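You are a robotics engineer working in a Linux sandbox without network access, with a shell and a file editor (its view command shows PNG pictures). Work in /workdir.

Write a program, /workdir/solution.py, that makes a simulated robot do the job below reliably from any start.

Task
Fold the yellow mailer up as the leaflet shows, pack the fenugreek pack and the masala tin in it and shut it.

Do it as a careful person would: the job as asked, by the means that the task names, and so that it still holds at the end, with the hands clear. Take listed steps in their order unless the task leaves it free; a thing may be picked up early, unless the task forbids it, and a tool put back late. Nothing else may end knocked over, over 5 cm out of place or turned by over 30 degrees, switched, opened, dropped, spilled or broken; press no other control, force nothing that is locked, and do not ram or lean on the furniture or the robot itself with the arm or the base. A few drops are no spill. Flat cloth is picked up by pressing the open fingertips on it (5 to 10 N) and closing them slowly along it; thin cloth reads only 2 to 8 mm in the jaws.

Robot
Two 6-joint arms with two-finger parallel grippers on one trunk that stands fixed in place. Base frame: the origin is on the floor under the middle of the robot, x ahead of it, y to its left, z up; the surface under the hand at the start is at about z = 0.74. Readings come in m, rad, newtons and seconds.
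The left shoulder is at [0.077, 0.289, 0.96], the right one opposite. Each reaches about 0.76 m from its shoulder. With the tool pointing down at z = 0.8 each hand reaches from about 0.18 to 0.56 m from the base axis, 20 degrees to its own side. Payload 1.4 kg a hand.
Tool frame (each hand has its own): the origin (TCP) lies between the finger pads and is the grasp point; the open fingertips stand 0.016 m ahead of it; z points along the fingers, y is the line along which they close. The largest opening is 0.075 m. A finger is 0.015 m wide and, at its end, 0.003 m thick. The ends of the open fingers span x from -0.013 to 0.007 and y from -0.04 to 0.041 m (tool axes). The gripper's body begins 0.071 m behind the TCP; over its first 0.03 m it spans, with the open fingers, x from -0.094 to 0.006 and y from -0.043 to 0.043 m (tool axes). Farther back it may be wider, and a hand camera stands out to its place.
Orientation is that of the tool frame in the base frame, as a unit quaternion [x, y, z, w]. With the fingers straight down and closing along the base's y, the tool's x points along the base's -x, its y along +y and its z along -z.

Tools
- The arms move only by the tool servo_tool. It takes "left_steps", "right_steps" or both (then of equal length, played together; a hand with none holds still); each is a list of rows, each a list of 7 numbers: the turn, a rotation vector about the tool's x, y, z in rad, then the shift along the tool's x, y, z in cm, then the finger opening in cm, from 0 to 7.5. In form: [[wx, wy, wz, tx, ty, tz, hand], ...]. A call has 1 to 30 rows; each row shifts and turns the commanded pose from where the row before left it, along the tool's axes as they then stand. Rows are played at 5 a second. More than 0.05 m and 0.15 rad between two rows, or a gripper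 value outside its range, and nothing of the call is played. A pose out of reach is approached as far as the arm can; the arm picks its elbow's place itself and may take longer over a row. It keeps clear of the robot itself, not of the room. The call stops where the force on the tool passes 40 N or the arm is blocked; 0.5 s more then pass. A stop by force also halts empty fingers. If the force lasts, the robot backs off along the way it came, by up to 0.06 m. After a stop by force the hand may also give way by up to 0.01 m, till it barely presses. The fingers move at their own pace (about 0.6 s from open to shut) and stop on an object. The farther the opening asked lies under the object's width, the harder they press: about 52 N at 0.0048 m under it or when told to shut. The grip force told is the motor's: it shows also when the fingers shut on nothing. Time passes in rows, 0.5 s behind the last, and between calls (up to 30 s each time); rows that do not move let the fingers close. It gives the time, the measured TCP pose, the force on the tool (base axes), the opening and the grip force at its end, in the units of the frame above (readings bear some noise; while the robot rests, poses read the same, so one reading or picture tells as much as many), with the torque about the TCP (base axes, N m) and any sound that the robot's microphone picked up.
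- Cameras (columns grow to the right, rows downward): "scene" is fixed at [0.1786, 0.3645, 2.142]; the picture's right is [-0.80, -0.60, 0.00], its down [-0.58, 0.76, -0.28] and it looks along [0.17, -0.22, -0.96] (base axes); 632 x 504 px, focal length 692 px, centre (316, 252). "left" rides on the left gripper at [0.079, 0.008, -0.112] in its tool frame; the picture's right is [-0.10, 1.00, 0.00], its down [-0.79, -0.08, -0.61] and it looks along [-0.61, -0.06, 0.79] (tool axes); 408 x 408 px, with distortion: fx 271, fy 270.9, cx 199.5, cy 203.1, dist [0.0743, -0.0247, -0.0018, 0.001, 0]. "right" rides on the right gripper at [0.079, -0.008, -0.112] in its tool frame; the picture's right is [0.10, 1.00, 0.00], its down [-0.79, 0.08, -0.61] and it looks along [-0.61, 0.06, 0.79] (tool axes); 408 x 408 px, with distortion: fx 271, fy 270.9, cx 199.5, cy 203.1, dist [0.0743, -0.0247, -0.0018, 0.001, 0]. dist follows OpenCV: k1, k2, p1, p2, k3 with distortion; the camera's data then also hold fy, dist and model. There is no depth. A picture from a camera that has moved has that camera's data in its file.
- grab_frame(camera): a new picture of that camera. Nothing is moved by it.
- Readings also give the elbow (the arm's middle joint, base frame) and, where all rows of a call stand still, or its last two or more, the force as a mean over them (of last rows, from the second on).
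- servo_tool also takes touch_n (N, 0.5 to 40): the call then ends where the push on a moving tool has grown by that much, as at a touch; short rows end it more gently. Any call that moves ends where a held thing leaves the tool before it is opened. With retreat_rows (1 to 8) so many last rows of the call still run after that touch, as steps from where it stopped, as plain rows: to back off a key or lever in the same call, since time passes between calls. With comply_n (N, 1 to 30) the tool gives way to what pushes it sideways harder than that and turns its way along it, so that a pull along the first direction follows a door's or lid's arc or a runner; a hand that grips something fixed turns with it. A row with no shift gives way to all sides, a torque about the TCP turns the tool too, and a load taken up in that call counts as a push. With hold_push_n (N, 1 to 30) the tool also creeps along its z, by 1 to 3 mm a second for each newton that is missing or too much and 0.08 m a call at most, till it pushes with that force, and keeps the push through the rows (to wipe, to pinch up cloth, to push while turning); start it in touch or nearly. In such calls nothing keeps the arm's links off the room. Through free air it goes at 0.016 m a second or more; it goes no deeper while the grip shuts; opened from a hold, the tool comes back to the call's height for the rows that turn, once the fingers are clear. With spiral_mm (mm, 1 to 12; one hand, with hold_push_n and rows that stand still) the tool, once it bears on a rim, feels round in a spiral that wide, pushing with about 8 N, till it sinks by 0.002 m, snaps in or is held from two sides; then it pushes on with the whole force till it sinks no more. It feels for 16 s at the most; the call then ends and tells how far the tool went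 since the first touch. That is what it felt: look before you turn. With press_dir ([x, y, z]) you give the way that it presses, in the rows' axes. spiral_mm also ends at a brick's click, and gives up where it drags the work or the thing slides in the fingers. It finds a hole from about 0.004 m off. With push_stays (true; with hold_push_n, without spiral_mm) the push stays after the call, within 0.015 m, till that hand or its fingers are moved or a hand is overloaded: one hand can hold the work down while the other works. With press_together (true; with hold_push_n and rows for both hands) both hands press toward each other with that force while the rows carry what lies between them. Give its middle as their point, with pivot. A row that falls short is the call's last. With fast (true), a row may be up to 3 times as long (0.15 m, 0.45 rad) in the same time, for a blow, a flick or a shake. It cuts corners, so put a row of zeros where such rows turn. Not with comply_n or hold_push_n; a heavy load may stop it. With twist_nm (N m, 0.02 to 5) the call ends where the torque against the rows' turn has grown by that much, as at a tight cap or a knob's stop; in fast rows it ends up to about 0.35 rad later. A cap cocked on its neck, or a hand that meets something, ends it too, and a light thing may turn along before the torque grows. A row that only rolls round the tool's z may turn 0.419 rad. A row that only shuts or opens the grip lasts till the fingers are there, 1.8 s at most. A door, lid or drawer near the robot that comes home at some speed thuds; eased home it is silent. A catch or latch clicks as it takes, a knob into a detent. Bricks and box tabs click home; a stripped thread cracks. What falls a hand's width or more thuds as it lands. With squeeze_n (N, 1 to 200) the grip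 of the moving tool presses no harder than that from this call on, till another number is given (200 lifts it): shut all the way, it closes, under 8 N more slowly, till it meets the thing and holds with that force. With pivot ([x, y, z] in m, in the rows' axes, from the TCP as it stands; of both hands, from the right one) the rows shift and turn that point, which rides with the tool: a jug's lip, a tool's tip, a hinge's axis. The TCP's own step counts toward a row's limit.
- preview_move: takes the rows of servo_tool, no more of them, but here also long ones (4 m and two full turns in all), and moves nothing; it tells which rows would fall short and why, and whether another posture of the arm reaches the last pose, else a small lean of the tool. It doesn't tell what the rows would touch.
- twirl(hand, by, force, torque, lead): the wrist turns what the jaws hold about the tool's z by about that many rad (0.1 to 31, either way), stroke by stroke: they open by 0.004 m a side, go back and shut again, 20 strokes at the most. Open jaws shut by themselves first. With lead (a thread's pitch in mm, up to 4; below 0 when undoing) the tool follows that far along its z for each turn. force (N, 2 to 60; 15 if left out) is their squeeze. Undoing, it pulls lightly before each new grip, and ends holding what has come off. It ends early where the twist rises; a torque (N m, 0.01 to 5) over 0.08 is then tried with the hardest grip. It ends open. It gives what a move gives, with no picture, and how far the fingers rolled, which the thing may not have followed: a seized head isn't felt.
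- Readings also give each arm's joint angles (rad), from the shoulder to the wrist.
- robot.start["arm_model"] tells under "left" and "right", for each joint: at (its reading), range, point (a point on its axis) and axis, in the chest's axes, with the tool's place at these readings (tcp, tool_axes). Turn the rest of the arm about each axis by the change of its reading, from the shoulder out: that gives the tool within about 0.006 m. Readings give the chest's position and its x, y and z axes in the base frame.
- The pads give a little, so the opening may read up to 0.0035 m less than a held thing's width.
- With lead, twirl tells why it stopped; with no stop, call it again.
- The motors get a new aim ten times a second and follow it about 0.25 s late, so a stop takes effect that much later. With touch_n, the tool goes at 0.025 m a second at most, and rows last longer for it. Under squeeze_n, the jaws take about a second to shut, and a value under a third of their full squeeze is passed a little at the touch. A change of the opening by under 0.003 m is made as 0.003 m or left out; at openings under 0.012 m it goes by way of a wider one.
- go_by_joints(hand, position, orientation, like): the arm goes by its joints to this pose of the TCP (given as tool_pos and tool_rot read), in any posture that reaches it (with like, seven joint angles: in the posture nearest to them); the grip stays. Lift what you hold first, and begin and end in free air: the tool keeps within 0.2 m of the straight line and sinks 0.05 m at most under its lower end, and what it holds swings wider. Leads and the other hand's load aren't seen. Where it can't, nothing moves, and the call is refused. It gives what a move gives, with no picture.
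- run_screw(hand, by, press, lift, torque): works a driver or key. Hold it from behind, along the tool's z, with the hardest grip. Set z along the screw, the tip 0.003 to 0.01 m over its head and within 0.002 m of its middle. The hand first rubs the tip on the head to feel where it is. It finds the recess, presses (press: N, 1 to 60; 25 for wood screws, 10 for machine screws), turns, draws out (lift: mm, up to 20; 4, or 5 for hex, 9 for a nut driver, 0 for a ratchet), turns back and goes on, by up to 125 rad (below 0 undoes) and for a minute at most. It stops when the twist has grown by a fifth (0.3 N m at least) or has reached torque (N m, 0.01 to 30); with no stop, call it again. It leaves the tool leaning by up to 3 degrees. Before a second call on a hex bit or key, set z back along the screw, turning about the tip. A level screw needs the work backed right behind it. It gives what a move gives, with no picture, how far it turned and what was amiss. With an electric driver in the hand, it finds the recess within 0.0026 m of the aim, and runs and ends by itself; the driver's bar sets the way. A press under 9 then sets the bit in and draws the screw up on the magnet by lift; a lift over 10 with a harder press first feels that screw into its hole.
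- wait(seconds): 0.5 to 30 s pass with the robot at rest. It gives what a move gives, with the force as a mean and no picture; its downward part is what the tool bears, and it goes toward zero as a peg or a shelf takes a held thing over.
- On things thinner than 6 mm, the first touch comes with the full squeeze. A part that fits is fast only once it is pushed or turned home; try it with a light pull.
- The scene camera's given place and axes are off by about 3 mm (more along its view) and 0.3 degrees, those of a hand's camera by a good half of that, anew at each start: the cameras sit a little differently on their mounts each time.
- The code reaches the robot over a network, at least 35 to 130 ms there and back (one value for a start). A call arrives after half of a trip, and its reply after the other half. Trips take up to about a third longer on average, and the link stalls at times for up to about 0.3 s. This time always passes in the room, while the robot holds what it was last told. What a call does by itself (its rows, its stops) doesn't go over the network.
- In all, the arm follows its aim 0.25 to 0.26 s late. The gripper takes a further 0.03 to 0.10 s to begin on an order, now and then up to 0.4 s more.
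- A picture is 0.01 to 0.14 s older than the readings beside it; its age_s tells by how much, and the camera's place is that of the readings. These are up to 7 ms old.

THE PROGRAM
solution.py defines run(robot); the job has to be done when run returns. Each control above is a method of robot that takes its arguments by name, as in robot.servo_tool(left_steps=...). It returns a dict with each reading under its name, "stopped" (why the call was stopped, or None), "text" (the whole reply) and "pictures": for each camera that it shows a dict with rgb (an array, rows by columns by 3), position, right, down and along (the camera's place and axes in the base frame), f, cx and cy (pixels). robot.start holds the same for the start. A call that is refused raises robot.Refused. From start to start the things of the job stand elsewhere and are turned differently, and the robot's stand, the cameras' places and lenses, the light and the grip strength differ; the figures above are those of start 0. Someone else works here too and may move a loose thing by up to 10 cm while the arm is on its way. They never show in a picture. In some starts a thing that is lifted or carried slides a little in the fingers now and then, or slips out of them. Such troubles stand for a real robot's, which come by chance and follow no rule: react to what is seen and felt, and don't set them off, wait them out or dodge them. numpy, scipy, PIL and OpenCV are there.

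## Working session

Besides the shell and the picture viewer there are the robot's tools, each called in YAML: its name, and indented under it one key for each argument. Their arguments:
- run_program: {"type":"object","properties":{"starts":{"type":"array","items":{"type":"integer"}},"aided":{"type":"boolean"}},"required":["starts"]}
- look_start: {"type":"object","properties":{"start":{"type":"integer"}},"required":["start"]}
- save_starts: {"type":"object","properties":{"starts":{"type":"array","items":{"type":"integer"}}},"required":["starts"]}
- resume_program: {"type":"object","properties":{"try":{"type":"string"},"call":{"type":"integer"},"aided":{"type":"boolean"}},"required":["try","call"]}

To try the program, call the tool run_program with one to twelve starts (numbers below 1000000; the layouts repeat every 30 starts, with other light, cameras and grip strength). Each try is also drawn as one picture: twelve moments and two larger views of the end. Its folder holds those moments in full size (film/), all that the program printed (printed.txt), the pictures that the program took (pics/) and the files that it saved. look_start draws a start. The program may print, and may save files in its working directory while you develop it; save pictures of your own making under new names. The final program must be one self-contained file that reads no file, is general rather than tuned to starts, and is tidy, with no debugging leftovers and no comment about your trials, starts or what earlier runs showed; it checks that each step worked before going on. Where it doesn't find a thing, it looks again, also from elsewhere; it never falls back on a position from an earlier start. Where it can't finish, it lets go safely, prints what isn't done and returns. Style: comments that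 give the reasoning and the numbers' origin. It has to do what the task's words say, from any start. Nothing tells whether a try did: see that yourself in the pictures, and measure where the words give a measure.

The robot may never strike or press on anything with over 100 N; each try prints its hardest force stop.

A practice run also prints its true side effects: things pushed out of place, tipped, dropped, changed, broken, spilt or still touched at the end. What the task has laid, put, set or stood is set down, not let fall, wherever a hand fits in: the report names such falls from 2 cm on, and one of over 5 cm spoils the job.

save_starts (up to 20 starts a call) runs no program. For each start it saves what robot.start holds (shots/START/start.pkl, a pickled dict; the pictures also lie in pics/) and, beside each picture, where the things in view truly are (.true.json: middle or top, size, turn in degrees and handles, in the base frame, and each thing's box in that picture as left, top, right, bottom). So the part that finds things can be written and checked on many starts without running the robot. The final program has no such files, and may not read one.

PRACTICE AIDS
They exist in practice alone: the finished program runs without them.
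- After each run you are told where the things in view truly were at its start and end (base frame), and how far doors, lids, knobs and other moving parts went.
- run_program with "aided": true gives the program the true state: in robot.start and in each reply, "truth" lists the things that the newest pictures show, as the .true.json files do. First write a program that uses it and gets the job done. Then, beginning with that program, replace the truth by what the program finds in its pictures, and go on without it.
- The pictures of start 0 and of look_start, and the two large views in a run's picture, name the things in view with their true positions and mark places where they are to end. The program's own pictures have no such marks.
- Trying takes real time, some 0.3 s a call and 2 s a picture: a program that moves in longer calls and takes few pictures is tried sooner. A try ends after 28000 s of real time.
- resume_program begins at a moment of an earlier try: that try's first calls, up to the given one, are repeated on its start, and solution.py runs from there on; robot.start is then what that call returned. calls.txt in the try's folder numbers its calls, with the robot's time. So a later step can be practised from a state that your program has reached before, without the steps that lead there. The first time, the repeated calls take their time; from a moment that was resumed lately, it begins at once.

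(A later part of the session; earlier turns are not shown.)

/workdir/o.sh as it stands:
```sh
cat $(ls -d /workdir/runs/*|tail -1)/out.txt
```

```bash
cd /workdir; sh o.sh; cat src/a_geometry.py
```

```text
drag [365.  -1. -69.] [360.   0. -60.]
223 look r [-0.3  0.1 -0.6 -1.5  0.5  0.3] sd3.1 91/129
224 r 79 -73 40 F -2 1 2 w44 FW=78 RIW=27 LIW=27 BW=44 LLW=6
228 == t=560 [359.   0. -60.] 
plan -0.19 left room 10 [158 -25 2 h-95 l29,-10] [-60 232 130 h-80 l-42,20]
230 look r [-1.  -0.9  0.7  1.7  1.3  4.3] sd0.9 96/140
234 look l [-0.3  0.1 -0.6 -2.7  2.9 -0. ] sd1.0 103/130
237 l -60 -115 90 F -0 2 3 w0 RBE=-5 L=23
240 l -88 86 228 F 0 -1 -2 w0 BW=82 RBE=-1 L=11
242 == t=648 [359.   0. -60.] 
plan 0.78 right room 20 [-130 15 1 h180 l-15,-10] [70 -88 48 h0 l15,-10]
244 look l [ 0.3 -1.1  0.4  3.9 -7.  -0.6] sd0.3 84/112
248 look r [ 0.3  0.7 -0.1  4.4 -0.7 -0.1] sd2.9 56/101
250 r 70 -33 29 F -0 -10 15 w0 FW=141 LFE=-8 RFE=-7
252 r 81 -73 97 F -1 -0 -2 w0 FW=87 LFE=-10 RFE=-10
254 == t=695 [359.   0. -60.] 
plan 1.37 right room 15 [-125 -20 2 h180 l-15,5] [139 -86 21 h180 l15,-10]
256 look l [ 0.8  0.4  0.2 -0.3  0.5 -0.6] sd0.4 70/102
260 look r [ 0.3 -0.   0.4 -2.1  4.1  2.3] sd1.8 83/97
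262 r 81 -35 25 F 3 3 -1 w0 FW=78 RFE=134
264 r 131 -29 70 F -1 -1 -1 w0 RFE=80
266 == t=728 [359.   0. -60.] 
drag [359.   0. -60.] [360.  40. -70.]
269 look r [-0.1  0.2  0.   1.1 -4.5 -2.7] sd3.1 66/94
271 r 78 -71 40 F -1 -2 1 w3 FW=76
272 r 30 -61 41 F 2 -3 1 w3 B(-32 22 -11) BW=80
274 == t=754 [362.  39. -71.] B(2 2 -1)
plan 0.90 right room 7 [-80 -30 2 h180 l-15,5] [147 86 34 h180 l44,-10]
277 look l [-0.5 -0.4 -0.8 -2.   2.7  0.3] sd0.8 66/97
281 look r [-0.5 -1.  -0.1 -0.7  1.9  1. ] sd1.2 56/76
282 r 146 85 34 F 1 0 1 w0 RIW=22
283 r 68 37 41 F 2 -4 3 w0 B(1 -3 -1) RWT=-2 BW=71 RBE=143
285 r 145 20 80 F 1 3 1 w0 B(1 -3 -1) RIW=20 RBE=86
287 == t=790 [359.  37. -72.] B(1 -3 -1)
drag [359.  37. -72.] [ 400.   80. -100.]
291 look r [-0.4  1.8  0.2  0.7 -1.6 -2.1] sd2.4 77/106
294 r 8 -45 43 F 4 -4 0 w3 B(-25 51 -29) tilt1 FW=74
296 == t=820 [ 400.   76. -101.] B(4 1 -1)
plan 1.47 left room 11 [80 0 2 h0 l-0,5] [-140 -89 16 h-0 l-14,-25]
298 look r [ 1.   0.8 -0.3 -2.2 -0.6 -5.8] sd0.6 62/77
302 look l [-0.3  0.3  0.4 -2.6  1.4  5.8] sd1.8 97/116
304 l -88 -31 34 F -3 3 -0 w0 B(0 -2 0) FW=85 LFE=135
306 l -128 -45 75 F 0 2 -1 w0 B(0 -2 0) FW=79 LFE=81
308 == t=850 [ 398.   76. -101.] B(0 -2 0)
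plan 0.00 left room 8 [125 -20 2 h-93 l15,-10] [-147 95 27 h0 l-29,-10]
310 look r [ 1.  -0.6  0.1 -2.  -2.4  4.9] sd3.0 60/81
312 r 130 -23 1 F 0 -1 20 w0 RWT=0
314 look l [ 0.7 -0.6 -0.6 -1.9  0.7 -0.5] sd1.2 67/96
316 l -71 45 43 F -1 -4 0 w0 LBE=143
318 l -135 25 89 F -0 2 -0 w0 BW=69 LBE=85
320 == t=887 [ 398.   76. -101.] 
plan 1.14 right room 13 [-20 -25 1 h-87 l-15,-10] [223 0 9 h-101 l46,-15]
322 look l [-0.3 -0.2  0.2  3.7 -0.6 -4.4] sd1.1 97/125
323 l -22 -29 2 F 0 -0 3 w0 
324 l -23 -30 -0 F 0 0 20 w0 
326 look r [-0.1 -0.2 -0.6 -2.7  1.9  1.6] sd0.9 105/155
330 settle [[-3,6,5],[0,6,4],[0,-4,-1],[1,-2,-2],[1,0,-1]]
331 r 207 -0 43 F 1 -0 -3 w0 RIW=36 RWT=4 ROW=7
332 r 185 -1 67 F 2 0 -3 w0 RIW=49 RWT=9 ROW=15
333 r 156 -1 89 F 0 0 -2 w0 RIW=54 RWT=11 ROW=32
334 r 116 0 103 F 4 -2 1 w0 ROW=56
335 r 91 0 102 F 3 -3 1 w10 RFE=85 RIW=52 ROW=74
336 r 70 1 95 F 3 -3 1 w20 RFE=89 ROW=89 RBE=89
337 r 71 1 85 F 3 -3 2 w45 RIW=61 RWT=12 RBE=91
338 r 77 2 74 F 2 -3 2 w70 RIW=77 RBE=89
339 r 84 3 60 F -1 -1 5 w70 RIW=98 RWT=10 ROW=86
340 r 77 4 51 F -2 -1 11 w70 RFE=113 RIW=100 RWT=6 ROW=94 RBE=103
341 r 73 4 48 F 1 -2 14 w60 RFE=115 RIW=102 RBE=102
342 r 82 4 47 F -1 0 12 w46 RFE=99 RIW=114 ROW=90 BW=71 RBE=90
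343 r 80 5 44 F -1 -1 9 w51 RFE=90 RIW=112 RWT=8
344 r 94 1 89 F 1 0 -1 w50 RFE=86 RIW=84 RWT=4 ROW=76 RBE=86
345 l -20 -29 19 F -0 -0 -2 w0 RIW=86 ROW=73
346 == t=928 [ 398.   76. -101.] 
import cv2
import numpy as np
from scipy.sparse.csgraph import dijkstra
from scipy.spatial import cKDTree
from scipy.spatial.transform import Rotation

LEFT, RIGHT = 'left', 'right'
SIDES = (LEFT, RIGHT)
X, Y, Z = np.eye(3)
TABLE = 740.0
HALF = 1.5


# ---------------------------------------------------------------- frames
def unit(v):
    v = np.asarray(v, float)
    return v / np.maximum(np.linalg.norm(v, axis=-1, keepdims=True), 1e-12)


def cos(degrees):
    return np.cos(np.radians(degrees))


def sin(degrees):
    return np.sin(np.radians(degrees))


def frame(axes=np.eye(3), origin=(0, 0, 0)):
    axes, origin = np.asarray(axes, float), np.asarray(origin, float)
    pose = np.zeros(np.broadcast_shapes(axes.shape[:-2], origin.shape[:-1]) + (4, 4))
    pose[..., :3, :3], pose[..., :3, 3], pose[..., 3, 3] = axes, origin, 1
    return pose


def shift(by):
    return frame(origin=by)


def spin(axis, radians):
    """Rotation matrices about one unit axis."""
    k = np.cross(np.eye(3), axis)
    a = np.asarray(radians, float)[..., None, None]
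    return np.eye(3) + np.sin(a) * k + (1 - np.cos(a)) * (k @ k)


def turn(axis, degrees, about=(0, 0, 0)):
    return shift(about) @ frame(spin(axis, np.radians(degrees))) @ shift(-np.asarray(about, float))


def from_rotvec(v):
    return spin(unit(v), np.linalg.norm(v))


def to_rotvec(axes):
    return Rotation.from_matrix(axes).as_rotvec()


def moved(pose, points):
    points = np.asarray(points, float)
    if points.ndim == 1:
        return pose[..., :3, :3] @ points + pose[..., :3, 3]
    return points @ np.swapaxes(pose[..., :3, :3], -1, -2) + pose[..., None, :3, 3]


def inverse(pose):
    back = np.swapaxes(pose[..., :3, :3], -1, -2)
    return frame(back, -(back @ pose[..., :3, 3:])[..., 0])


def lying(x, y, yaw):
    """Frame of something that lies on the table, at the middle of the card's thickness."""
    x, y, yaw = np.broadcast_arrays(x, y, yaw)
    return frame(spin(Z, np.radians(yaw)), np.stack([x, y, np.full(x.shape, TABLE + HALF)], -1))


def place_of(pose):
    return np.array([pose[0, 3], pose[1, 3], np.degrees(np.arctan2(pose[1, 0], pose[0, 0]))])


# ---------------------------------------------------------------- the arms
ROOT = {LEFT: np.array([60., 300, 960]), RIGHT: np.array([60., -300, 960])}
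LINKS = np.array([(20, 0, 0), (0, 0, 264), (-60, 0, 245), (0, 0, 74.)])
WRIST = np.array([-44, 0, -166.3])
LOW = np.array([-2.58, -1.536, 0.35, -1.536, -1.536, -2.06])
HIGH = np.array([2.58, 2.06, 3.054, 1.536, 1.536, 2.06])
STIFFNESS = np.array([80, 80, 80, 10, 10, 10.])


def joints_of(side, reading):
    q, sign = reading[side + '_joint angles'], 1 if side == RIGHT else -1
    return np.array([sign * q[0], q[1], q[3], q[4], sign * (q[5] - np.pi / 2), sign * q[6]])


def forward(side, q):
    """Tool pose and the four points shoulder, elbow, forearm's end, wrist."""
    heading = spin(Z, q[..., 0])
    points = [ROOT[side] + heading @ LINKS[0]]
    for i in (1, 2, 3):
        axes = heading @ spin(Y, q[..., 1:i + 1].sum(-1))
        points.append(points[-1] + axes @ LINKS[i])
    axes = axes @ spin(X, q[..., 4]) @ spin(Z, q[..., 5])
    return frame(axes, points[-1] - axes @ WRIST), np.stack(points, -2)


def backward(side, pose):
    """Joint angles for tool poses, and how far (rad) they stay inside the joints' ranges."""
    x, y, z = np.moveaxis(moved(pose, WRIST) - ROOT[side], -1, 0)
    heading = np.arctan2(y, x)
    m = spin(Z, -heading) @ pose[..., :3, :3]
    dip = np.arctan2(m[..., 0, 2], m[..., 2, 2]) % (2 * np.pi)
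    out, up = np.hypot(x, y) - LINKS[0, 0] - LINKS[3, 2] * np.sin(dip), z - LINKS[3, 2] * np.cos(dip)
    upper, fore = np.linalg.norm(LINKS[1:3], axis=1)
    bend = np.arccos(np.clip((out ** 2 + up ** 2 - upper ** 2 - fore ** 2) / (2 * upper * fore), -1, 1))
    shoulder = np.arctan2(out, up) - np.arctan2(fore * np.sin(bend), upper + fore * np.cos(bend))
    elbow = bend - np.arctan2(LINKS[2, 0], LINKS[2, 2])
    q = np.stack([heading, shoulder, elbow, dip - shoulder - elbow, -np.arcsin(np.clip(m[..., 1, 2], -1, 1)),
                  np.arctan2(m[..., 1, 0], m[..., 1, 1])], -1)
    return q, np.minimum(q - LOW, HIGH - q).min(-1)


def levers(side, q, point):
    """Motion (m per rad) of a point of the tool for each joint."""
    pose, at = forward(side, q)
    heading = spin(Z, q[0])
    axes = [Z] + [heading[:, 1]] * 3 + [(heading @ spin(Y, q[1:4].sum()))[:, 0], pose[:3, 2]]
    return np.cross(axes, moved(pose, point) - np.vstack([ROOT[side], at, at[3]])) / 1000


def softness(side, q):
    """How far (degrees per N) the hand tips over when its fingertips press down."""
    pose, at = forward(side, q)
    arms = (moved(pose, TIP)[..., None, :] - at) @ spin(Z, q[..., 0])
    ahead = (arms[..., :3, 0] / STIFFNESS[1:4]).sum(-1)
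    aside = arms[..., 3, 1] * np.cos(q[..., 1:4].sum(-1)) / STIFFNESS[4]
    return np.degrees(np.hypot(ahead, aside) / 1000)


# ---------------------------------------------------------------- the hand's shape
TIP = np.array([2., 0, 16])
FINGER = np.array([(-60, -80, 24), (-43, -46, 17), (-19, -30, 7.5), (4, -13, 3.5), (16, -2, 3.)])
FINGER_BACK = 7.0
LINK = 42
BLOCKS = np.array([[(-94, -45, -101), (8, 45, -60)], [(68, -24, -136), (100, 24, -104)],
                   [(-14, -8, -130), (70, 8, -115)], [(-76, -32, -198), (-12, 32, -100)]], float)


def lattice(low, high, step):
    axes = [np.linspace(a, b, int(np.ceil((b - a) / step)) + 1) for a, b in zip(low, high)]
    return np.stack(np.meshgrid(*axes), -1).reshape(-1, len(axes))


CORNERS = np.vstack([lattice(a, b, 999) for a, b in BLOCKS])
BULK = np.vstack([lattice(a, b, 34) for a, b in BLOCKS])


def finger_points(opening):
    return np.array([(x, s * (opening / 2 + y), z) for s in (1, -1) for z, edge, thick in FINGER
                     for x in (edge, FINGER_BACK) for y in (0, thick)])


def finger_gap(points, opening):
    """Distance of points (tool axes) from the fingers, never overrated."""
    x, y, z = np.moveaxis(points, -1, 0)
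    out = abs(y) - opening / 2
    edge, thick = np.interp(z, FINGER[:, 0], FINGER[:, 1]), np.interp(z, FINGER[:, 0], FINGER[:, 2])
    return np.maximum.reduce([z - FINGER[-1, 0], FINGER[0, 0] - z, x - FINGER_BACK, 0.75 * (edge - x),
                              -out, out - thick])


def body_gap(points):
    x, y, z = np.moveaxis(points, -1, 0)
    return np.minimum.reduce([np.maximum(np.maximum(abs(x - c[0]) - h[0], abs(y - c[1]) - h[1]), abs(z - c[2]) - h[2])
                              for c, h in zip(BLOCKS.mean(1), (BLOCKS[:, 1] - BLOCKS[:, 0]) / 2)])


def bones(points):
    """Points along upper arm, forearm and wrist."""
    t = np.linspace(0, 1, 6)[:, None]
    return np.concatenate([points[..., i:i + 1, :] * (1 - t) + points[..., i + 1:i + 2, :] * t for i in range(3)], -2)


def trunk_gap(pose):
    """Room between the hand and the zone in front of the trunk where the robot refuses to go."""
    at = moved(pose, CORNERS)
    return (at[..., 0] - np.interp(at[..., 2], (890, 1030), (160, 105))).min(-1)


# ---------------------------------------------------------------- the blank
def mirrored(half):
    return half + [(-u, v) for u, v in half[::-1]]


def blank():
    """name: (parent, point on the crease, direction away from the crease, outline)."""
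    panels = {'floor': (None, None, None, mirrored([(103.2, -61.5), (103.2, 61.5)])),
              'front wall': ('floor', (0, -61.5), (0, -1), mirrored([(100, -61.5), (100, -124.5)])),
              'back wall': ('floor', (0, 61.5), (0, 1), mirrored([(100, 61.5), (100, 125)])),
              'lid': ('back wall', (0, 125), (0, 1), mirrored([(92, 125), (92, 243)])),
              'flap': ('lid', (0, 243), (0, 1), mirrored([(87, 243), (87, 280), (81, 294), (67, 300)]))}
    ear = [(100, 66), (153, 66), (157, 70), (157, 106), (133, 119), (100, 122)]
    for side, s in ((LEFT, -1), (RIGHT, 1)):
        for name, parent, outline in (
                ('front ear', 'front wall', [(u, -v) for u, v in ear]),
                ('back ear', 'back wall', ear),
                ('outer wall', 'floor', [(103.2, -61.5), (166.3, -61.5), (166.3, 61.5), (103.2, 61.5)]),
                ('wall top', side + ' outer wall', [(166.3, -58.5), (173, -58.5), (173, 58.5), (166.3, 58.5)]),
                ('inner wall', side + ' wall top', [(173, -58.5), (235, -56), (235, 56), (173, 58.5)]),
                ('wing', 'lid', [(92, 125), (110, 135), (130, 156), (146, 180), (146, 217), (92, 236)])):
            panels[side + ' ' + name] = (parent, (s * outline[0][0], 0), (s, 0), [(s * u, v) for u, v in outline])
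    return panels


def anticlockwise(outline):
    p = np.array(outline, float)
    q = np.roll(p, -1, 0)
    return p if (p[:, 0] * q[:, 1] - p[:, 1] * q[:, 0]).sum() > 0 else p[::-1]


PANELS = blank()
NAMES = list(PANELS)
INDEX = {name: i for i, name in enumerate(NAMES)}
OUTLINE = {name: anticlockwise(panel[3]) for name, panel in PANELS.items()}
OUTWARD = {name: unit(np.roll(p, -1, 0) - p)[:, ::-1] * (1, -1) for name, p in OUTLINE.items()}


def flat(p):
    p = np.asarray(p, float)
    return np.concatenate([p, np.zeros(p.shape[:-1] + (1,))], -1)


def crease(name):
    """A point on a panel's crease, the direction away from it and the axis it folds up about."""
    point, out = flat(PANELS[name][1]), flat(PANELS[name][2])
    return point, out, np.cross(out, Z)


def outside(name, p):
    """How far points of the flat blank lie outside a panel (below 0: inside)."""
    return (p[..., :2] @ OUTWARD[name].T - (OUTWARD[name] * OUTLINE[name]).sum(1)).max(-1)


def folded(angles):
    """Every panel's frame in the floor's."""
    poses = [np.eye(4)]
    for name in NAMES[1:]:
        point, _, axis = crease(name)
        poses.append(poses[INDEX[PANELS[name][0]]] @ turn(axis, angles.get(name, 0), point))
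    return np.array(poses)


def rim(outline, step):
    """Points along an outline and its outward normals there."""
    points, normals = [], []
    for a, b in zip(outline, np.roll(outline, -1, 0)):
        count = int(np.ceil(np.linalg.norm(b - a) / step))
        points += [a + (b - a) * (i + 0.5) / count for i in range(count)]
        normals += [unit(b - a)[::-1] * (1, -1)] * count
    return flat(points), flat(normals)


def dots(name):
    inner = lattice(OUTLINE[name].min(0), OUTLINE[name].max(0), 15)
    return np.vstack([flat(OUTLINE[name]), rim(OUTLINE[name], 8)[0], flat(inner[outside(name, inner) < -5])])


DOTS = np.vstack([dots(name) for name in NAMES])
DOT_PANEL = np.concatenate([np.full(len(dots(name)), i) for i, name in enumerate(NAMES)])


def carried(poses, panels, points):
    return (poses[panels, :3, :3] @ points[..., None])[..., 0] + poses[panels, :3, 3]


def cloud(angles):
    return carried(folded(angles), DOT_PANEL, DOTS)
```

```bash
cd /workdir; cat src/b_ways.py
```

```text
# ---------------------------------------------------------------- ways of using a hand on the box
class Trouble(Exception):
    """A step went wrong in a way that looking again and retrying may mend."""


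class Ways:
    """Alternatives for one hand.  Each is a few key poses in the floor's frame, one for each stage; a stage is
    (angles of the creases, jaw opening, panels that the fingers may touch)."""

    def __init__(self, options, stages, press=0):
        self.stages, self.press = stages, press
        poses = np.array([o[0] for o in options]).reshape(max(len(options), 1), -1, 4, 4)
        room = np.min(moved(poses, CORNERS)[..., 2], axis=(1, 2), initial=99) - 6
        clouds = [cloud(stage[0]) for stage in stages]
        for i, (points, (_, opening, touching)) in enumerate(zip(clouds, stages) if options else ()):
            live = np.flatnonzero(room > 1)
            raised = points[:, 2] > 2
            free = ~np.isin(DOT_PANEL[raised], [INDEX[name] for name in touching])
            for part in np.array_split(live, len(live) // 100 + 1):
                local = moved(inverse(poses[part, i % poses.shape[1]]), points[raised]).astype(np.float32)
                gap = np.minimum(body_gap(local).min(-1, initial=99) - 3,
                                 finger_gap(local[:, free], opening).min(-1, initial=99))
                room[part] = np.minimum(room[part], gap - HALF)
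        keep = np.flatnonzero(room[:len(options)] > 1)
        if not len(keep):
            raise Trouble('the card leaves no room for the hand')
        self.poses, self.room = poses[keep], room[keep]
        self.merit = np.minimum(self.room, 12) / 12 - np.array([options[i][1] for i in keep])
        self.details = [options[i][2] for i in keep]
        self.trees = [cKDTree(points) for points in (clouds if poses.shape[1] > 1 else [np.vstack(clouds)])]

    def reach(self, side, box, spare, some=slice(None)):
        """Scores and joint angles of the ways with the box there, and which of them this arm can follow."""
        poses = box @ self.poses[some]
        q, margin = backward(side, poses)
        margin = np.minimum(margin, 0.08 + trunk_gap(poses) / 120).min(-1, initial=9)
        score = self.merit[some] + np.minimum(margin, 0.35) / 0.35
        if self.press:
            score -= np.maximum(softness(side, q[:, 0]) * self.press - 8, 0) / 10
        return score, q, np.flatnonzero((margin > spare) & (abs(np.diff(q, axis=1)).max((1, 2), initial=0) < 1.7))

    def hope(self, side, box):
        """A quick guess at the best score, from a sample of the ways."""
        score, _, good = self.reach(side, box, 0.13, np.argsort(-self.merit)[::len(self.merit) // 100 + 1])
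        return score[good].max(initial=-9)

    def ranked(self, side, box, spare):
        """(score, index, joints) of the ways that this arm can follow with its links clear of the card, best first."""
        score, q, good = self.reach(side, box, spare)
        good = good[np.argsort(-score[good])[:100]]
        links = moved(inverse(box), bones(forward(side, q[good])[1])[..., 8:, :])
        gap = np.min([tree.query(links[:, i], distance_upper_bound=LINK + 20)[0].min(-1)
                      for i, tree in enumerate(self.trees)], 0) - LINK
        score[good] -= np.maximum(20 - gap, 0) / 40
        return [(score[i], i, q[i]) for i in sorted(good[gap > 0], key=lambda i: -score[i])]


def pointing(along, across, tip):
    """Tool pose with the fingers along one direction, closing along another, the fingertip at a point."""
    return frame(np.array([np.cross(across, along), across, along]).T, tip) @ shift(-TIP)


def upright(heading, aside, ahead, tip=(0, 0, 0)):
    """Fingers down with the camera toward heading, then the wrist leaned toward +v (ahead) and +u (aside)."""
    lean = spin(Y, np.radians(aside)) @ spin(X, np.radians(-ahead))
    return pointing(lean @ -Z, lean @ (sin(heading), -cos(heading), 0), tip)


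LEANS = [(a, b) for a in (-45, -30, -15, 0, 15, 30, 45) for b in (-40, -25, -10, 5, 20) if np.hypot(a, b) < 53]


def blend(a, b, part):
    return {name: a.get(name, 0) * (1 - part) + b.get(name, 0) * part for name in {*a, *b}}


def between(path, part):
    """The creases' angles some part of the way along a list of states."""
    i = min(int(part * (len(path) - 1)), len(path) - 2)
    return blend(path[i], path[i + 1], part * (len(path) - 1) - i)


class Bite:
    """Open jaws across a crease that lies flat: the inner fingertip pins the card at the crease, the outer one
    bears on the free edge, and tilting the hand about the inner one levers the panel up."""

    def __init__(self, name, along, camera, lean, width, risen):
        point, self.out, axis = crease(name)
        self.point, self.camera, self.lean = point + abs(axis) * along, axis * camera, lean
        self.edge = width * cos(risen)
        self.inset = np.clip(68 - self.edge, -3, 6 + risen / 3)
        self.opening = min(75, self.edge + self.inset + 7)
        self.inward = -np.sign(self.pose(0, 0)[:3, 1] @ self.out)

    def pose(self, tilt, height, opening=None, inset=None):
        up = Z * cos(tilt) - self.out * sin(tilt)
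        along = -up * cos(self.lean) - self.camera * sin(self.lean)
        across = np.cross(along, self.camera * cos(self.lean) - up * sin(self.lean))
        inner = self.point - self.out * (self.inset if inset is None else inset) + Z * height
        return pointing(along, across, inner + across * np.sign(across @ self.out) * (opening or self.opening) / 2)


def bite_ways(name, angles, places, width, touching):
    risen, options = angles.get(name, 0), []
    for along in places:
        for camera in (1, -1):
            for lean in (-22, -11, 0, 12, 24, 34):
                bite = Bite(name, along, camera, lean, width, risen)
                shut = bite.edge + bite.inset
                poses = [bite.pose(-2, 1), bite.pose(20, 2, shut), bite.pose(42, 2, shut)]
                options.append((poses, abs(lean - 12) / 60, bite))
    return Ways(options, [(angles, bite.opening, touching)] + [({**angles, name: risen + more}, shut, touching)
                                                     for more in (20, 42)], 16)


def grasps(name, depth):
    """Tool poses on the flat blank that pinch a panel about depth deep, across any stretch of its free edge."""
    for angle in range(0, 360, 15):
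        along = np.array([cos(angle), sin(angle), 0])
        for point, normal in zip(*rim(OUTLINE[name], 16)):
            tip = point + along * depth
            before = point - np.outer((3, 12, 25), along)
            if normal @ along < -0.7 and outside(name, tip) < -12 and \
                    all((outside(other, before) > 1).all() for other in NAMES):
                for across in (Z, -Z):
                    yield pointing(along, across, tip), 0.5 * (1 + normal @ along)


def pinch_ways(name, path, entry=None, also=(), extra=None):
    """Pinch a panel and carry it through a list of states.  With entry, the open jaws come in as they would for that
    state, and shutting them bends the panel there from the first state."""
    i = INDEX[name]
    start = entry or path[0]
    parts = np.linspace(0, 1, 5)
    states = [between([start] + path[1:], part) for part in parts]
    frames = np.array([folded(state)[i] for state in states])
    first = folded(path[0])[i]
    options = []
    for grasp, cost in grasps(name, 22):
        near = frames[0] @ grasp
        near[:3, 3] += moved(first @ grasp, TIP - 10 * Z) - moved(near, TIP - 10 * Z)
        poses = [near @ shift(-40 * Z), near, *(frames @ grasp)]
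        options.append((poses, cost + (extra(grasp) if extra else 0), grasp))
    return Ways(options, [(path[0], 44, also)] * 2 + [(state, 3, (name, *also)) for state in states])


def hold_ways(path, spots):
    """One shut hand presses the blank on the table, at one of these (u, v, cost)."""
    poses = [(upright(heading, *lean), np.hypot(*lean) / 150) for heading in range(0, 360, 30) for lean in LEANS]
    options = [([shift((u, v, HALF)) @ pose], cost + more, None)
               for u, v, cost in spots for pose, more in poses]
    return Ways(options, [(between(path, part), 0, ()) for part in np.linspace(1, 0, 11)], 16)


FINGER_EDGES = np.array([(x, y, z) for z in np.arange(16, -40, -2.)
                         for x in (np.interp(z, FINGER[:, 0], FINGER[:, 1]), FINGER_BACK)
                         for y in (0, np.interp(z, FINGER[:, 0], FINGER[:, 2]))])
SHUT_EDGES = np.vstack([FINGER_EDGES, FINGER_EDGES * (1, -1, 1)])


def behind(name, panel, spot, hand, edges=SHUT_EDGES):
    """The hand, turned as given, with its fingertip at a spot of a panel and then drawn back till it only just
    touches the panel's underside."""
    pose = shift(moved(panel, flat(spot))) @ hand
    local = moved(inverse(panel) @ pose, edges)
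    depth = np.where(outside(name, local) < 0, local[..., 2], 0).max(-1) + HALF
    return shift(-depth[..., None] * panel[:3, 2]) @ pose


def pushing(name, path, spot, hand, sway, part):
    """Pose some part of the way through a push; the hand sways by (aside, ahead) degrees over the whole of it."""
    first, later = np.array(spot[0]), np.array(spot[-1])
    hand = turn(Y, sway[0] * part) @ turn(X, -sway[1] * part) @ hand
    return behind(name, folded(between(path, part))[INDEX[name]], first + (later - first) * min(4 * part, 1), hand)


def push_ways(name, path, spots, touching=(), sways=((0, 0),)):
    """Shut fingers push a panel through a list of states.  spots: (u, v) where they bear at first, and later."""
    parts = np.linspace(0, 1, 7)
    states = [between(path, part) for part in parts]
    panels = np.array([folded(state)[INDEX[name]] for state in states])
    hands = np.array([upright(heading, *lean) for heading in range(0, 360, 30) for lean in LEANS])
    options = []
    for spot in spots:
        for sway in sways:
            poses = np.stack([pushing(name, path, spot, hands, sway, part) for part in parts], 1)
            # Fingers that have to move along their own length towards the wrist would only slide off the edge.
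            slip = -(poses[..., :3, 2] * panels[:, :3, 2]).sum(-1).min(1)
            # Where the shaft bears on the panel's edge instead of the tip on its face, the push has other levers.
            aloof = -moved(inverse(panels) @ poses, TIP)[:, :3, 2].min(1)
            cost = (1 + poses[..., 2, 2].mean(1)) / 2 + np.maximum(slip - 0.3, 0) + np.maximum(aloof - 8, 0) / 12
            clear = shift(-10 * panels[0, :3, 2]) @ poses[:, :1]
            poses = np.concatenate([clear @ shift(-45 * Z), clear, poses], 1)
            good = (slip < 0.9) & (moved(poses, TIP)[..., 2].min(1) > 2)
            options += [(poses[i], cost[i] + np.hypot(*sway) / 300, (spot, hands[i], sway)) for i in np.flatnonzero(good)]
    return Ways(options, [(path[0], 0, ()), (path[0], 0, (name,))] + [(state, 0, (name, *touching)) for state in states])


class Roll:
    """The inner fingertip takes a side wall from the table up, over the top and down inside the box."""
    # outer wall, both creases of the wall top together, fingertip's distance from the upper crease, lean, opening
    KEYS = np.array([(0, 0, 50, 48, 0), (35, 25, 36, 42, 0), (70, 42, 38, 32, 0), (90, 58, 42, 18, 20),
                     (90, 92, 44, 0, 70), (90, 135, 46, 0, 70)], float)

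    def __init__(self, side, angles, along, heading, ahead):
        self.side, self.angles, self.along, self.heading, self.ahead = side, angles, along, heading, ahead
        self.sign = 1 if side == RIGHT else -1
        self.keys = self.KEYS.copy()
        self.keys[0, :2] = angles.get(side + ' outer wall', 0), \
            angles.get(side + ' wall top', 0) + angles.get(side + ' inner wall', 0)

    def state(self, outer, top):
        return {**self.angles, self.side + ' outer wall': outer, self.side + ' wall top': top / 2,
                self.side + ' inner wall': top / 2}

    def at(self, step):
        """Pose, opening and state at a key, or between two."""
        outer, top, reach, lean, opening = (np.interp(step, range(len(self.keys)), column) for column in self.keys.T)
        hand = upright(self.heading, self.sign * lean, self.ahead)
        inner = np.array([1, -np.sign(hand[0, 1] * self.sign), 1])
        gap = Y * inner * opening / 2
        name, state = self.side + ' inner wall', self.state(outer, top)
        return behind(name, folded(state)[INDEX[name]], (self.sign * (173 + reach), self.along), hand @ shift(-gap),
                      FINGER_EDGES * inner + gap), opening, state

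    def squeezing(self, height):
        return upright(self.heading, 0, self.ahead, (self.sign * 100, self.along, height))


def roll_ways(side, angles):
    options, touching = [], [side + part for part in (' inner wall', ' wall top', ' outer wall', ' front ear', ' back ear')]
    for along in (-24, -12, 0, 12, 24):
        for heading in (90, -90):
            for ahead in (-35, -25, -15, -5, 5):
                roll = Roll(side, angles, along, heading, ahead)
                keys = [roll.at(i) for i in range(len(roll.keys))]
                poses = [keys[0][0] @ shift(-40 * Z)] + [key[0] for key in keys] + [roll.squeezing(24)]
                options.append((poses, abs(along) / 60 + abs(ahead) / 100, roll))
    stages = [(angles, 0, touching)] + [(state, opening, touching) for _, opening, state in keys]
    return Ways(options, stages + [(roll.state(90, 180), 10, touching)])


def arms_gap(side, q, other_q):
    """Room between two arms, for all their postures.  The robot refuses to bring its links' axes within 125 mm."""
    pose, points = forward(side, q)
    other_pose, other_points = forward(other(side), other_q)
    links = np.linalg.norm(bones(points)[..., None, :] - bones(other_points), axis=-1).min((-1, -2)) - 112
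    local = moved(inverse(pose), moved(other_pose, np.vstack([BULK, finger_points(0), finger_points(60)])))
    hands = np.minimum(body_gap(local), finger_gap(local, 0)).min(-1) - 10
    return np.minimum(links, hands)


def other(side):
    return LEFT if side == RIGHT else RIGHT


def choose(box, work, hold=None, spare=0.08, allowed=None):
    """Best (score, side, way of working, way of holding) with the box there, or None."""
    best = None
    for side in SIDES:
        workers = work.ranked(side, box, spare)
        holders = hold.ranked(other(side), box, spare) if hold and workers else []
        for score, i, q in workers[:8]:
            if allowed and not allowed(side, q):
                continue
            j = None
            if hold:
                if not holders:
                    break
                held = np.array([h[2][0] for h in holders[:100]])
                gaps = np.min([arms_gap(other(side), held, at) for at in q], 0)
                total = np.array([h[0] for h in holders[:100]]) + np.minimum(gaps, 40) / 40 - 99 * (gaps < 13)
                score, j = score + total.max() - 3, holders[total.argmax()][1]
            if score > -50 and (best is None or score > best[0]):
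                best = (score, side, i, j)
    return best
```

```bash
cd /workdir; cat src/c_motion.py; cat dev/d_aid.py
```

```text
# ---------------------------------------------------------------- moving the arms
FRICTION = np.array([7, 21, 16, 12, 15, 14]) / 1000
SWEEP = np.array([350, 350, 300, 200, 170, 90])
NO_FORCE = np.zeros(3)


def joint_distance(a, b):
    return np.linalg.norm((a - b) * SWEEP, axis=-1)


class Hand:
    """One arm.  goal: the joint angles it should rest at; aim: those it is told, which lie beyond the goal by the
    joints' friction and by the give that makes the wanted force."""

    def __init__(self, side, reading):
        self.side, self.opening = side, reading[side + '_gripper_width'] * 1000
        self.twist, self.offset = np.eye(3), np.zeros(3)
        self.seat = None
        self.read(reading)
        self.restart()

    def read(self, reading):
        self.q = joints_of(self.side, reading)
        self.width = reading[self.side + '_gripper_width'] * 1000
        self.force = np.array(reading[self.side + '_ft_force'])
        self.read_pose = frame(Rotation.from_quat(reading[self.side + '_tool_rot']).as_matrix(),
                               np.array(reading[self.side + '_tool_pos']) * 1000)

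    def restart(self):
        self.aim, self.goal, self.give = self.q, self.q, np.zeros(6)

    def true(self, pose):
        return frame(self.twist @ pose[..., :3, :3], pose[..., :3, 3] + self.offset)

    def pose(self):
        return self.true(self.read_pose)

    def joints_for(self, pose):
        return backward(self.side, frame(self.twist.T @ pose[:3, :3], pose[:3, 3] - self.offset))

    def track(self, stops, point, step, swing):
        """(joints, opening, give) row by row; the tool's point goes straight from stop to stop."""
        pose, opening, give, out = self.true(forward(self.side, self.goal)[0]), self.opening, self.give, []
        for target, wanted, force in stops:
            wanted = opening if wanted is None else wanted
            a, b = moved(pose, point), moved(target, point)
            rotvec = to_rotvec(pose[:3, :3].T @ target[:3, :3])
            low = moved(target, finger_points(wanted))[:, 2].min() < TABLE + 15
            count = int(np.ceil(max(np.linalg.norm(b - a) / step, np.linalg.norm(rotvec) / swing,
                                    low * (a - b)[2] / 8, 1)))
            for part in np.arange(1, count + 1) / count:
                q, margin = self.joints_for(frame(pose[:3, :3] @ from_rotvec(rotvec * part), a + (b - a) * part)
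                                            @ shift(-np.asarray(point)))
                if margin < -0.02:
                    raise Trouble(f'the {self.side} arm does not reach there')
                share = min(1, 14 / (softness(self.side, q) * np.linalg.norm(force) + 1e-6))
                out.append((q, opening + (wanted - opening) * part,
                            give * (1 - part) + levers(self.side, q, point) @ force * share / STIFFNESS * part))
            pose, opening, give = target, wanted, out[-1][2]
        return out

    def rows(self, track):
        """A joint that moves is led by its friction; the lead builds up within the first few mrad."""
        rows = []
        for q, opening, give in track:
            lead = self.aim - self.goal - self.give
            lead = np.clip(lead + 8 * (q + give - self.goal - self.give),
                           np.minimum(lead, -FRICTION), np.maximum(lead, FRICTION))
            self.goal, self.give, self.opening = q, give, opening
            rows += self.rows_to(q + give + lead)
        return rows

    def rows_to(self, aim):
        aim = np.clip(aim, LOW + 0.004, HIGH - 0.004)
        start, end = forward(self.side, self.aim)[0], forward(self.side, aim)[0]
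        rotvec, way = to_rotvec(start[:3, :3].T @ end[:3, :3]), end[:3, 3] - start[:3, 3]
        count = int(np.ceil(max(np.linalg.norm(way) / 49, np.linalg.norm(rotvec) / 0.148, 1)))
        self.aim = aim
        return [[*map(float, rotvec / count), *map(float, way @ start[:3, :3] @ from_rotvec(rotvec * i / count) / count / 10),
                 float(np.clip(self.opening / 10, 0, 7.5))] for i in range(count)]


class Rig:
    """Both arms, and what is known of the things around them."""

    def __init__(self, robot):
        self.robot = robot
        self.hands = {side: Hand(side, robot.start) for side in SIDES}
        self.box, self.angles = np.eye(4), {}
        self.clutter = np.zeros((0, 3))
        self.random = np.random.default_rng(0)

    def heard(self, reply):
        for hand in self.hands.values():
            hand.read(reply)

    def play(self, hand, rows, hold=2, **options):
        rows = rows + [[0.] * 6 + [float(np.clip(hand.opening / 10, 0, 7.5))]] * hold
        for i in range(0, len(rows), 30):
            reply = self.robot.servo_tool(**{hand.side + '_steps': rows[i:i + 30]}, **options)
            self.heard(reply)
            if reply['stopped'] or 'out of reach' in reply['text']:
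                hand.restart()
                raise Trouble(f'the {hand.side} arm was stopped: {reply["stopped"]}')

    def move(self, hand, stops, point=TIP, step=30, swing=0.09, hold=2, **options):
        """stops: poses in the floor's frame, or (pose, opening), or (pose, opening, force in the floor's axes)."""
        stops = [(*stop, NO_FORCE)[:3] if isinstance(stop, tuple) else (stop, None, NO_FORCE) for stop in stops]
        stops = [(self.box @ pose, opening, self.box[:3, :3] @ force) for pose, opening, force in stops]
        self.play(hand, hand.rows(hand.track(stops, point, step, swing)), hold, **options)

    def wait(self, seconds):
        for part in np.diff(np.linspace(0, seconds, int(np.ceil(seconds / 30)) + 1)):
            self.heard(self.robot.wait(seconds=float(part)))

    def at(self, hand):
        return inverse(self.box) @ hand.pose()

    def settle(self, hand, within=1.5, point=TIP):
        """Take up what the joints lack of their goal; one that has to turn back first crosses its friction."""
        way = np.sign(hand.aim - hand.goal - hand.give)
        for _ in range(4):
            lack = hand.goal - hand.q
            if np.linalg.norm(lack @ levers(hand.side, hand.q, point)) * 1000 < within:
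                return
            lack *= abs(lack) > 0.0012
            back = (lack != 0) & (np.sign(lack) != way)
            way = np.where(lack != 0, np.sign(lack), way)
            self.play(hand, hand.rows_to(hand.aim + lack + back * way * FRICTION * 1.1), 1)

    def room(self, hand, q, things, opening):
        """Clearance (mm) of an arm in these postures from things, table, trunk and the other arm."""
        pose, points = forward(hand.side, q)
        pose = hand.true(pose)
        local = moved(inverse(pose), things).astype(np.float32)
        lowest = moved(pose, np.vstack([CORNERS, finger_points(opening)]))[..., 2].min(-1)
        links = cKDTree(things).query(bones(points)[..., 6:, :])[0].min(-1)
        return np.minimum.reduce([np.minimum(body_gap(local), finger_gap(local, opening)).min(-1), lowest - TABLE,
                                  links - LINK, trunk_gap(pose) + 15, np.minimum(q - LOW, HIGH - q).min(-1) * 300,
                                  arms_gap(hand.side, q, self.hands[other(hand.side)].q)])

    def route(self, hand, end, opening):
        """Straight legs in joint space to a posture.  They may lead through postures that back off from either end
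        and through others drawn at random.  The room asked for grows from what there is at the ends to 20 mm."""
        things = np.vstack([moved(self.box, cloud(self.angles)), self.clutter])
        things = np.vstack([things[things[:, 2] > TABLE + 4], (0, 0, 0)])
        ends = np.array([hand.goal, end])
        least = np.array([self.room(hand, ends[i], things, w) for i, w in enumerate((hand.opening, opening))])

        def roomy(q):
            far = joint_distance(q[:, None], ends)
            asked = np.minimum(20, (np.minimum(least * 0.7, least - 2) + 0.1 * far).min(-1))
            widths = np.interp(far[:, 0] / (far.sum(1) + 1e-6), (0.3, 0.7), (hand.opening, opening))
            return np.array([self.room(hand, one, things, w) for one, w in zip(q, widths)]) >= asked

        def free(a, b):
            q = np.linspace(a, b, int(joint_distance(a, b) / 20) + 3)[1:-1]
            return all(roomy(q[i::4]).all() for i in (2, 0, 1, 3) if len(q) > i)

        poses, nodes, known = forward(hand.side, ends)[0], ends, {}
        vias = backward(hand.side, np.concatenate([backed for far in (40, 80, 130) for backed in
                                                   (shift(far * Z) @ poses, poses @ shift(-far * Z))]))[0]
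        for spread in (50, 90, 130, 130):
            nodes = np.vstack([nodes, vias[roomy(vias)]])
            cost = joint_distance(nodes[:, None], nodes) + 60
            for _ in range(200):
                for (i, j), good in known.items():
                    cost[i, j] = cost[j, i] = cost[i, j] * good
                before = dijkstra(cost, indices=1, return_predecessors=True)[1]
                if before[0] < 0:
                    break
                way = [0]
                while way[-1] != 1:
                    way.append(before[way[-1]])
                for leg in zip(way, way[1:]):
                    if leg not in known:
                        known[leg] = free(*nodes[list(leg)])
                    if not known[leg]:
                        break
                else:
                    return nodes[way[1:]]
            a, b = nodes[self.random.integers(len(nodes), size=(2, 30))]
            vias = a + (b - a) * self.random.random((30, 1)) + self.random.normal(0, spread, (30, 6)) / SWEEP
        raise Trouble(f'no free way for the {hand.side} arm')

    def travel(self, hand, pose, opening, pace=1.0, squeeze=200):
        """Through free air to a pose in the base frame; the jaws change midway."""
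        end, margin = hand.joints_for(pose)
        if margin < 0:
            raise Trouble(f'the {hand.side} arm does not reach there')
        track, start = [], hand.goal
        for via in self.route(hand, end, opening):
            poses = forward(hand.side, np.linspace(start, via, 9))[0]
            count = max(np.linalg.norm(np.diff(poses[:, :3, 3], axis=0), axis=1).sum() / 42,
                        np.linalg.norm(np.diff(poses[:, :3, :3], axis=0), axis=(1, 2)).sum() / 0.18) / pace
            track += [*np.linspace(start, via, int(count) + 2)[1:], via]
            start = via
        widths = np.interp(np.linspace(0, 1, len(track)), (0.3, 0.7), (hand.opening, opening))
        self.play(hand, hand.rows([(q, w, np.zeros(6)) for q, w in zip(track, widths)]), 1, squeeze_n=squeeze)


# ---- development stand-in for the sight layer: box pose and angles from the truth
import sys,os,glob,pickle
sys.path.insert(0,'/workdir/dev')
import card as _card, vis0 as _vis
np.set_printoptions(precision=1,suppress=True,linewidth=170)
_out=open('out.txt','w'); LOG=[]
def note(*a): print(*[x for x in a if x is not None],file=_out,flush=True)
def _short(n): return ''.join(w[0] for w in n.split()).upper()
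def _old(n): return {'flap':'TF','floor':'B'}.get(n,_short(n.replace('wing','lid wing')))
class Spy:
    def __init__(s,robot): s.r=robot; s.start=robot.start; s.Refused=robot.Refused; s.n=0; s.ang={}; s.things={}; s.box=None; s.tilt=None; s.take(robot.start); s.last=robot.start
    def take(s,r):
        for t in r.get('truth',[]):
            k=t['name'].replace('yellow mailer ','').replace('lid wing','wing').replace('tuck ',''); s.things[k]=t
            if 'now' in t: s.ang[k]=t['now']
            if k=='yellow mailer': s.box=lying(t['centre'][0]*1000,t['centre'][1]*1000,t['yaw']); s.tilt=t.get('tilt'); s.z=t['centre'][2]*1000
    def __getattr__(s,k):
        def call(**kw):
            r=getattr(s.r,k)(**kw); s.n+=1; s.take(r)
            if k=='grab_frame': LOG.append((s.n,kw['camera'],{a:b for a,b in s.last.items() if a!='pictures'},r,dict(s.ang),s.box))
            else:
                s.last=r; extra=[l for l in r['text'].split('\n') if not l.startswith(('t:','left_','right_','left joints','right joints','chest','stops so'))]
                if extra or r['stopped']: note(s.n,'!!',extra)
            return r
        return call
class Sight(Rig):
    loud=True; said={}
    def keep(s):
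        os.makedirs('st',exist_ok=True); d={k:v for k,v in s.__dict__.items() if k not in('robot','hands')}
        pickle.dump((d,{h:v.__dict__ for h,v in s.hands.items()},(s.robot.ang,s.robot.things)),open('st/%d.pkl'%s.robot.n,'wb'))
    def load(s,run,call):
        d,hs,(a,t)=pickle.load(open(glob.glob('/workdir/runs/%03d_*'%run)[0]+'/st/%d.pkl'%call,'rb')); s.__dict__.update(d)
        for h in hs: s.hands[h].__dict__.update(hs[h])
        s.robot.ang=dict(a); s.robot.things=t; s.robot.n=call; s.robot.box=s.box; s.robot.take(s.robot.start); s.said={}
    def tell(s,P): z=-P[:3,2]; return '[%.0f %.0f %.0f h%.0f l%.0f,%.0f]'%(*moved(P,TIP),np.degrees(np.arctan2(P[1,0],P[0,0])),np.degrees(np.arcsin(z[0])),np.degrees(np.arcsin(z[1])))
    def news(s):
        r=s.robot; o=[]; d=place_of(inverse(s.box)@r.box)
        if abs(d).max()>1.6: o.append('B(%.0f %.0f %.0f)'%tuple(d))
        if getattr(r,'tilt',None): o.append('tilt%s'%r.tilt)
        ch={k:v for k,v in r.ang.items() if abs(v-s.said.get(k,0))>1.5}; s.said={**s.said,**ch}
        return ' '.join(o+['%s=%.0f'%(_old(k),v) for k,v in ch.items()])
    fine=0; snap=()
    def move(s,hand,stops,*a,**k):
        if s.fine and len(stops)>4 and not getattr(s,'dry',0):
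            for i in range(0,len(stops),s.fine):
                s.move(hand,stops[i:i+s.fine],*a,**{**k,'hold':0})
                for c in s.snap: s.robot.grab_frame(camera=hand.side if c=='w' else c)
            return
        try: super().move(hand,stops,*a,**k)
        finally:
            s.keep(); n=s.news()
            if (s.loud and not getattr(s,'dry',0)) or '=' in n: note(s.robot.n,hand.side[0],'%.0f %.0f %.0f'%tuple(moved(s.at(hand),TIP)),'F %.0f %.0f %.0f'%tuple(hand.force@s.box[:3,:3]),'w%.0f'%hand.width,n)
    def travel(s,hand,*a,**k): n=s.robot.n; super().travel(hand,*a,**k); s.keep()
    def route(s,hand,end,opening):
        try: return super().route(hand,end,opening)
        except Trouble:
            th=moved(s.box,cloud(s.angles)); th=th[th[:,2]>TABLE+4]
            for q,w in((hand.goal,hand.opening),(end,opening)):
                P,pt=forward(hand.side,q); loc=moved(inverse(hand.true(P)),th)
                note(' route',s.tell(inverse(s.box)@P),'room %.0f body %.0f finger %.0f links %.0f trunk %.0f joint %.0f arms %.0f'%(s.room(hand,q,th,w),body_gap(loc).min(),finger_gap(loc,w).min(),cKDTree(th).query(bones(pt)[6:])[0].min()-40,trunk_gap(P)+15,np.minimum(q-LOW,HIGH-q).min()*300,arms_gap(hand.side,q,s.hands[other(hand.side)].q)))
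            raise
    def wait(s,t): super().wait(t); s.keep()
    def survey(s):
        s.robot.grab_frame(camera='scene')
        if getattr(s,'dry',0): s.robot.box=s.box; s.robot.ang.update(s.angles)
        n=s.news(); s.box=s.robot.box; s.angles={k:v for k,v in s.robot.ang.items()}; s.keep(); note(s.robot.n,'== t=%.0f'%s.robot.last['t'],place_of(s.box),n)
    def look(s,hand):
        cam=s.robot.grab_frame(camera=hand.side)['pictures'][hand.side]; s.box=s.robot.box
        if cam is None: return
        R0,p0=_vis.campose(cam); M=inverse(hand.read_pose)@frame(R0,p0*1000); Rt,pt=M[:3,:3],M[:3,3]+hand.seat; P=s.at(hand); ang={_old(k):v for k,v in s.robot.ang.items()}
        def model(x): Rn=from_rotvec(np.radians(x[:3]))@P[:3,:3]; return Rn@Rt,P[:3,3]+x[3:6]+Rn@pt,ang
        x,sc,good,al,sd,dbg=_card.fit(cam,model,[1.5]*3+[6]*3,(24,16,10,6,4,3,3),_card.yellowness(cam['rgb']),_card.own_mask(cam,Rt,pt,hand.width))
        Rb=s.box[:3,:3]; hand.offset=hand.offset+Rb@x[3:]; hand.twist=Rb@from_rotvec(np.radians(x[:3]))@Rb.T@hand.twist; s.keep()
        note(s.robot.n,'look',hand.side[0],x,'sd%.1f'%sd[3:].max(),'%d/%d'%(good.sum(),al.sum()))
    def fits(s,p): return 315<=p[0]<=405 and p[1]>=0
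    def play(s,hand,rows,*a,**k):
        super().play(hand,rows,*a,**k)
        if getattr(s,'hist',None) is not None: s.hist.append(((hand.goal-hand.q)@levers(hand.side,hand.q,TIP)@s.box[:3,:3]*1000).round().astype(int).tolist())
    def settle(s,hand,*a,**k):
        s.hist=[((hand.goal-hand.q)@levers(hand.side,hand.q,TIP)@s.box[:3,:3]*1000).round().astype(int).tolist()]; super().settle(hand,*a,**k)
        if len(s.hist)>2: note(s.robot.n,'settle',str(s.hist).replace(' ',''))
        s.hist=None
```

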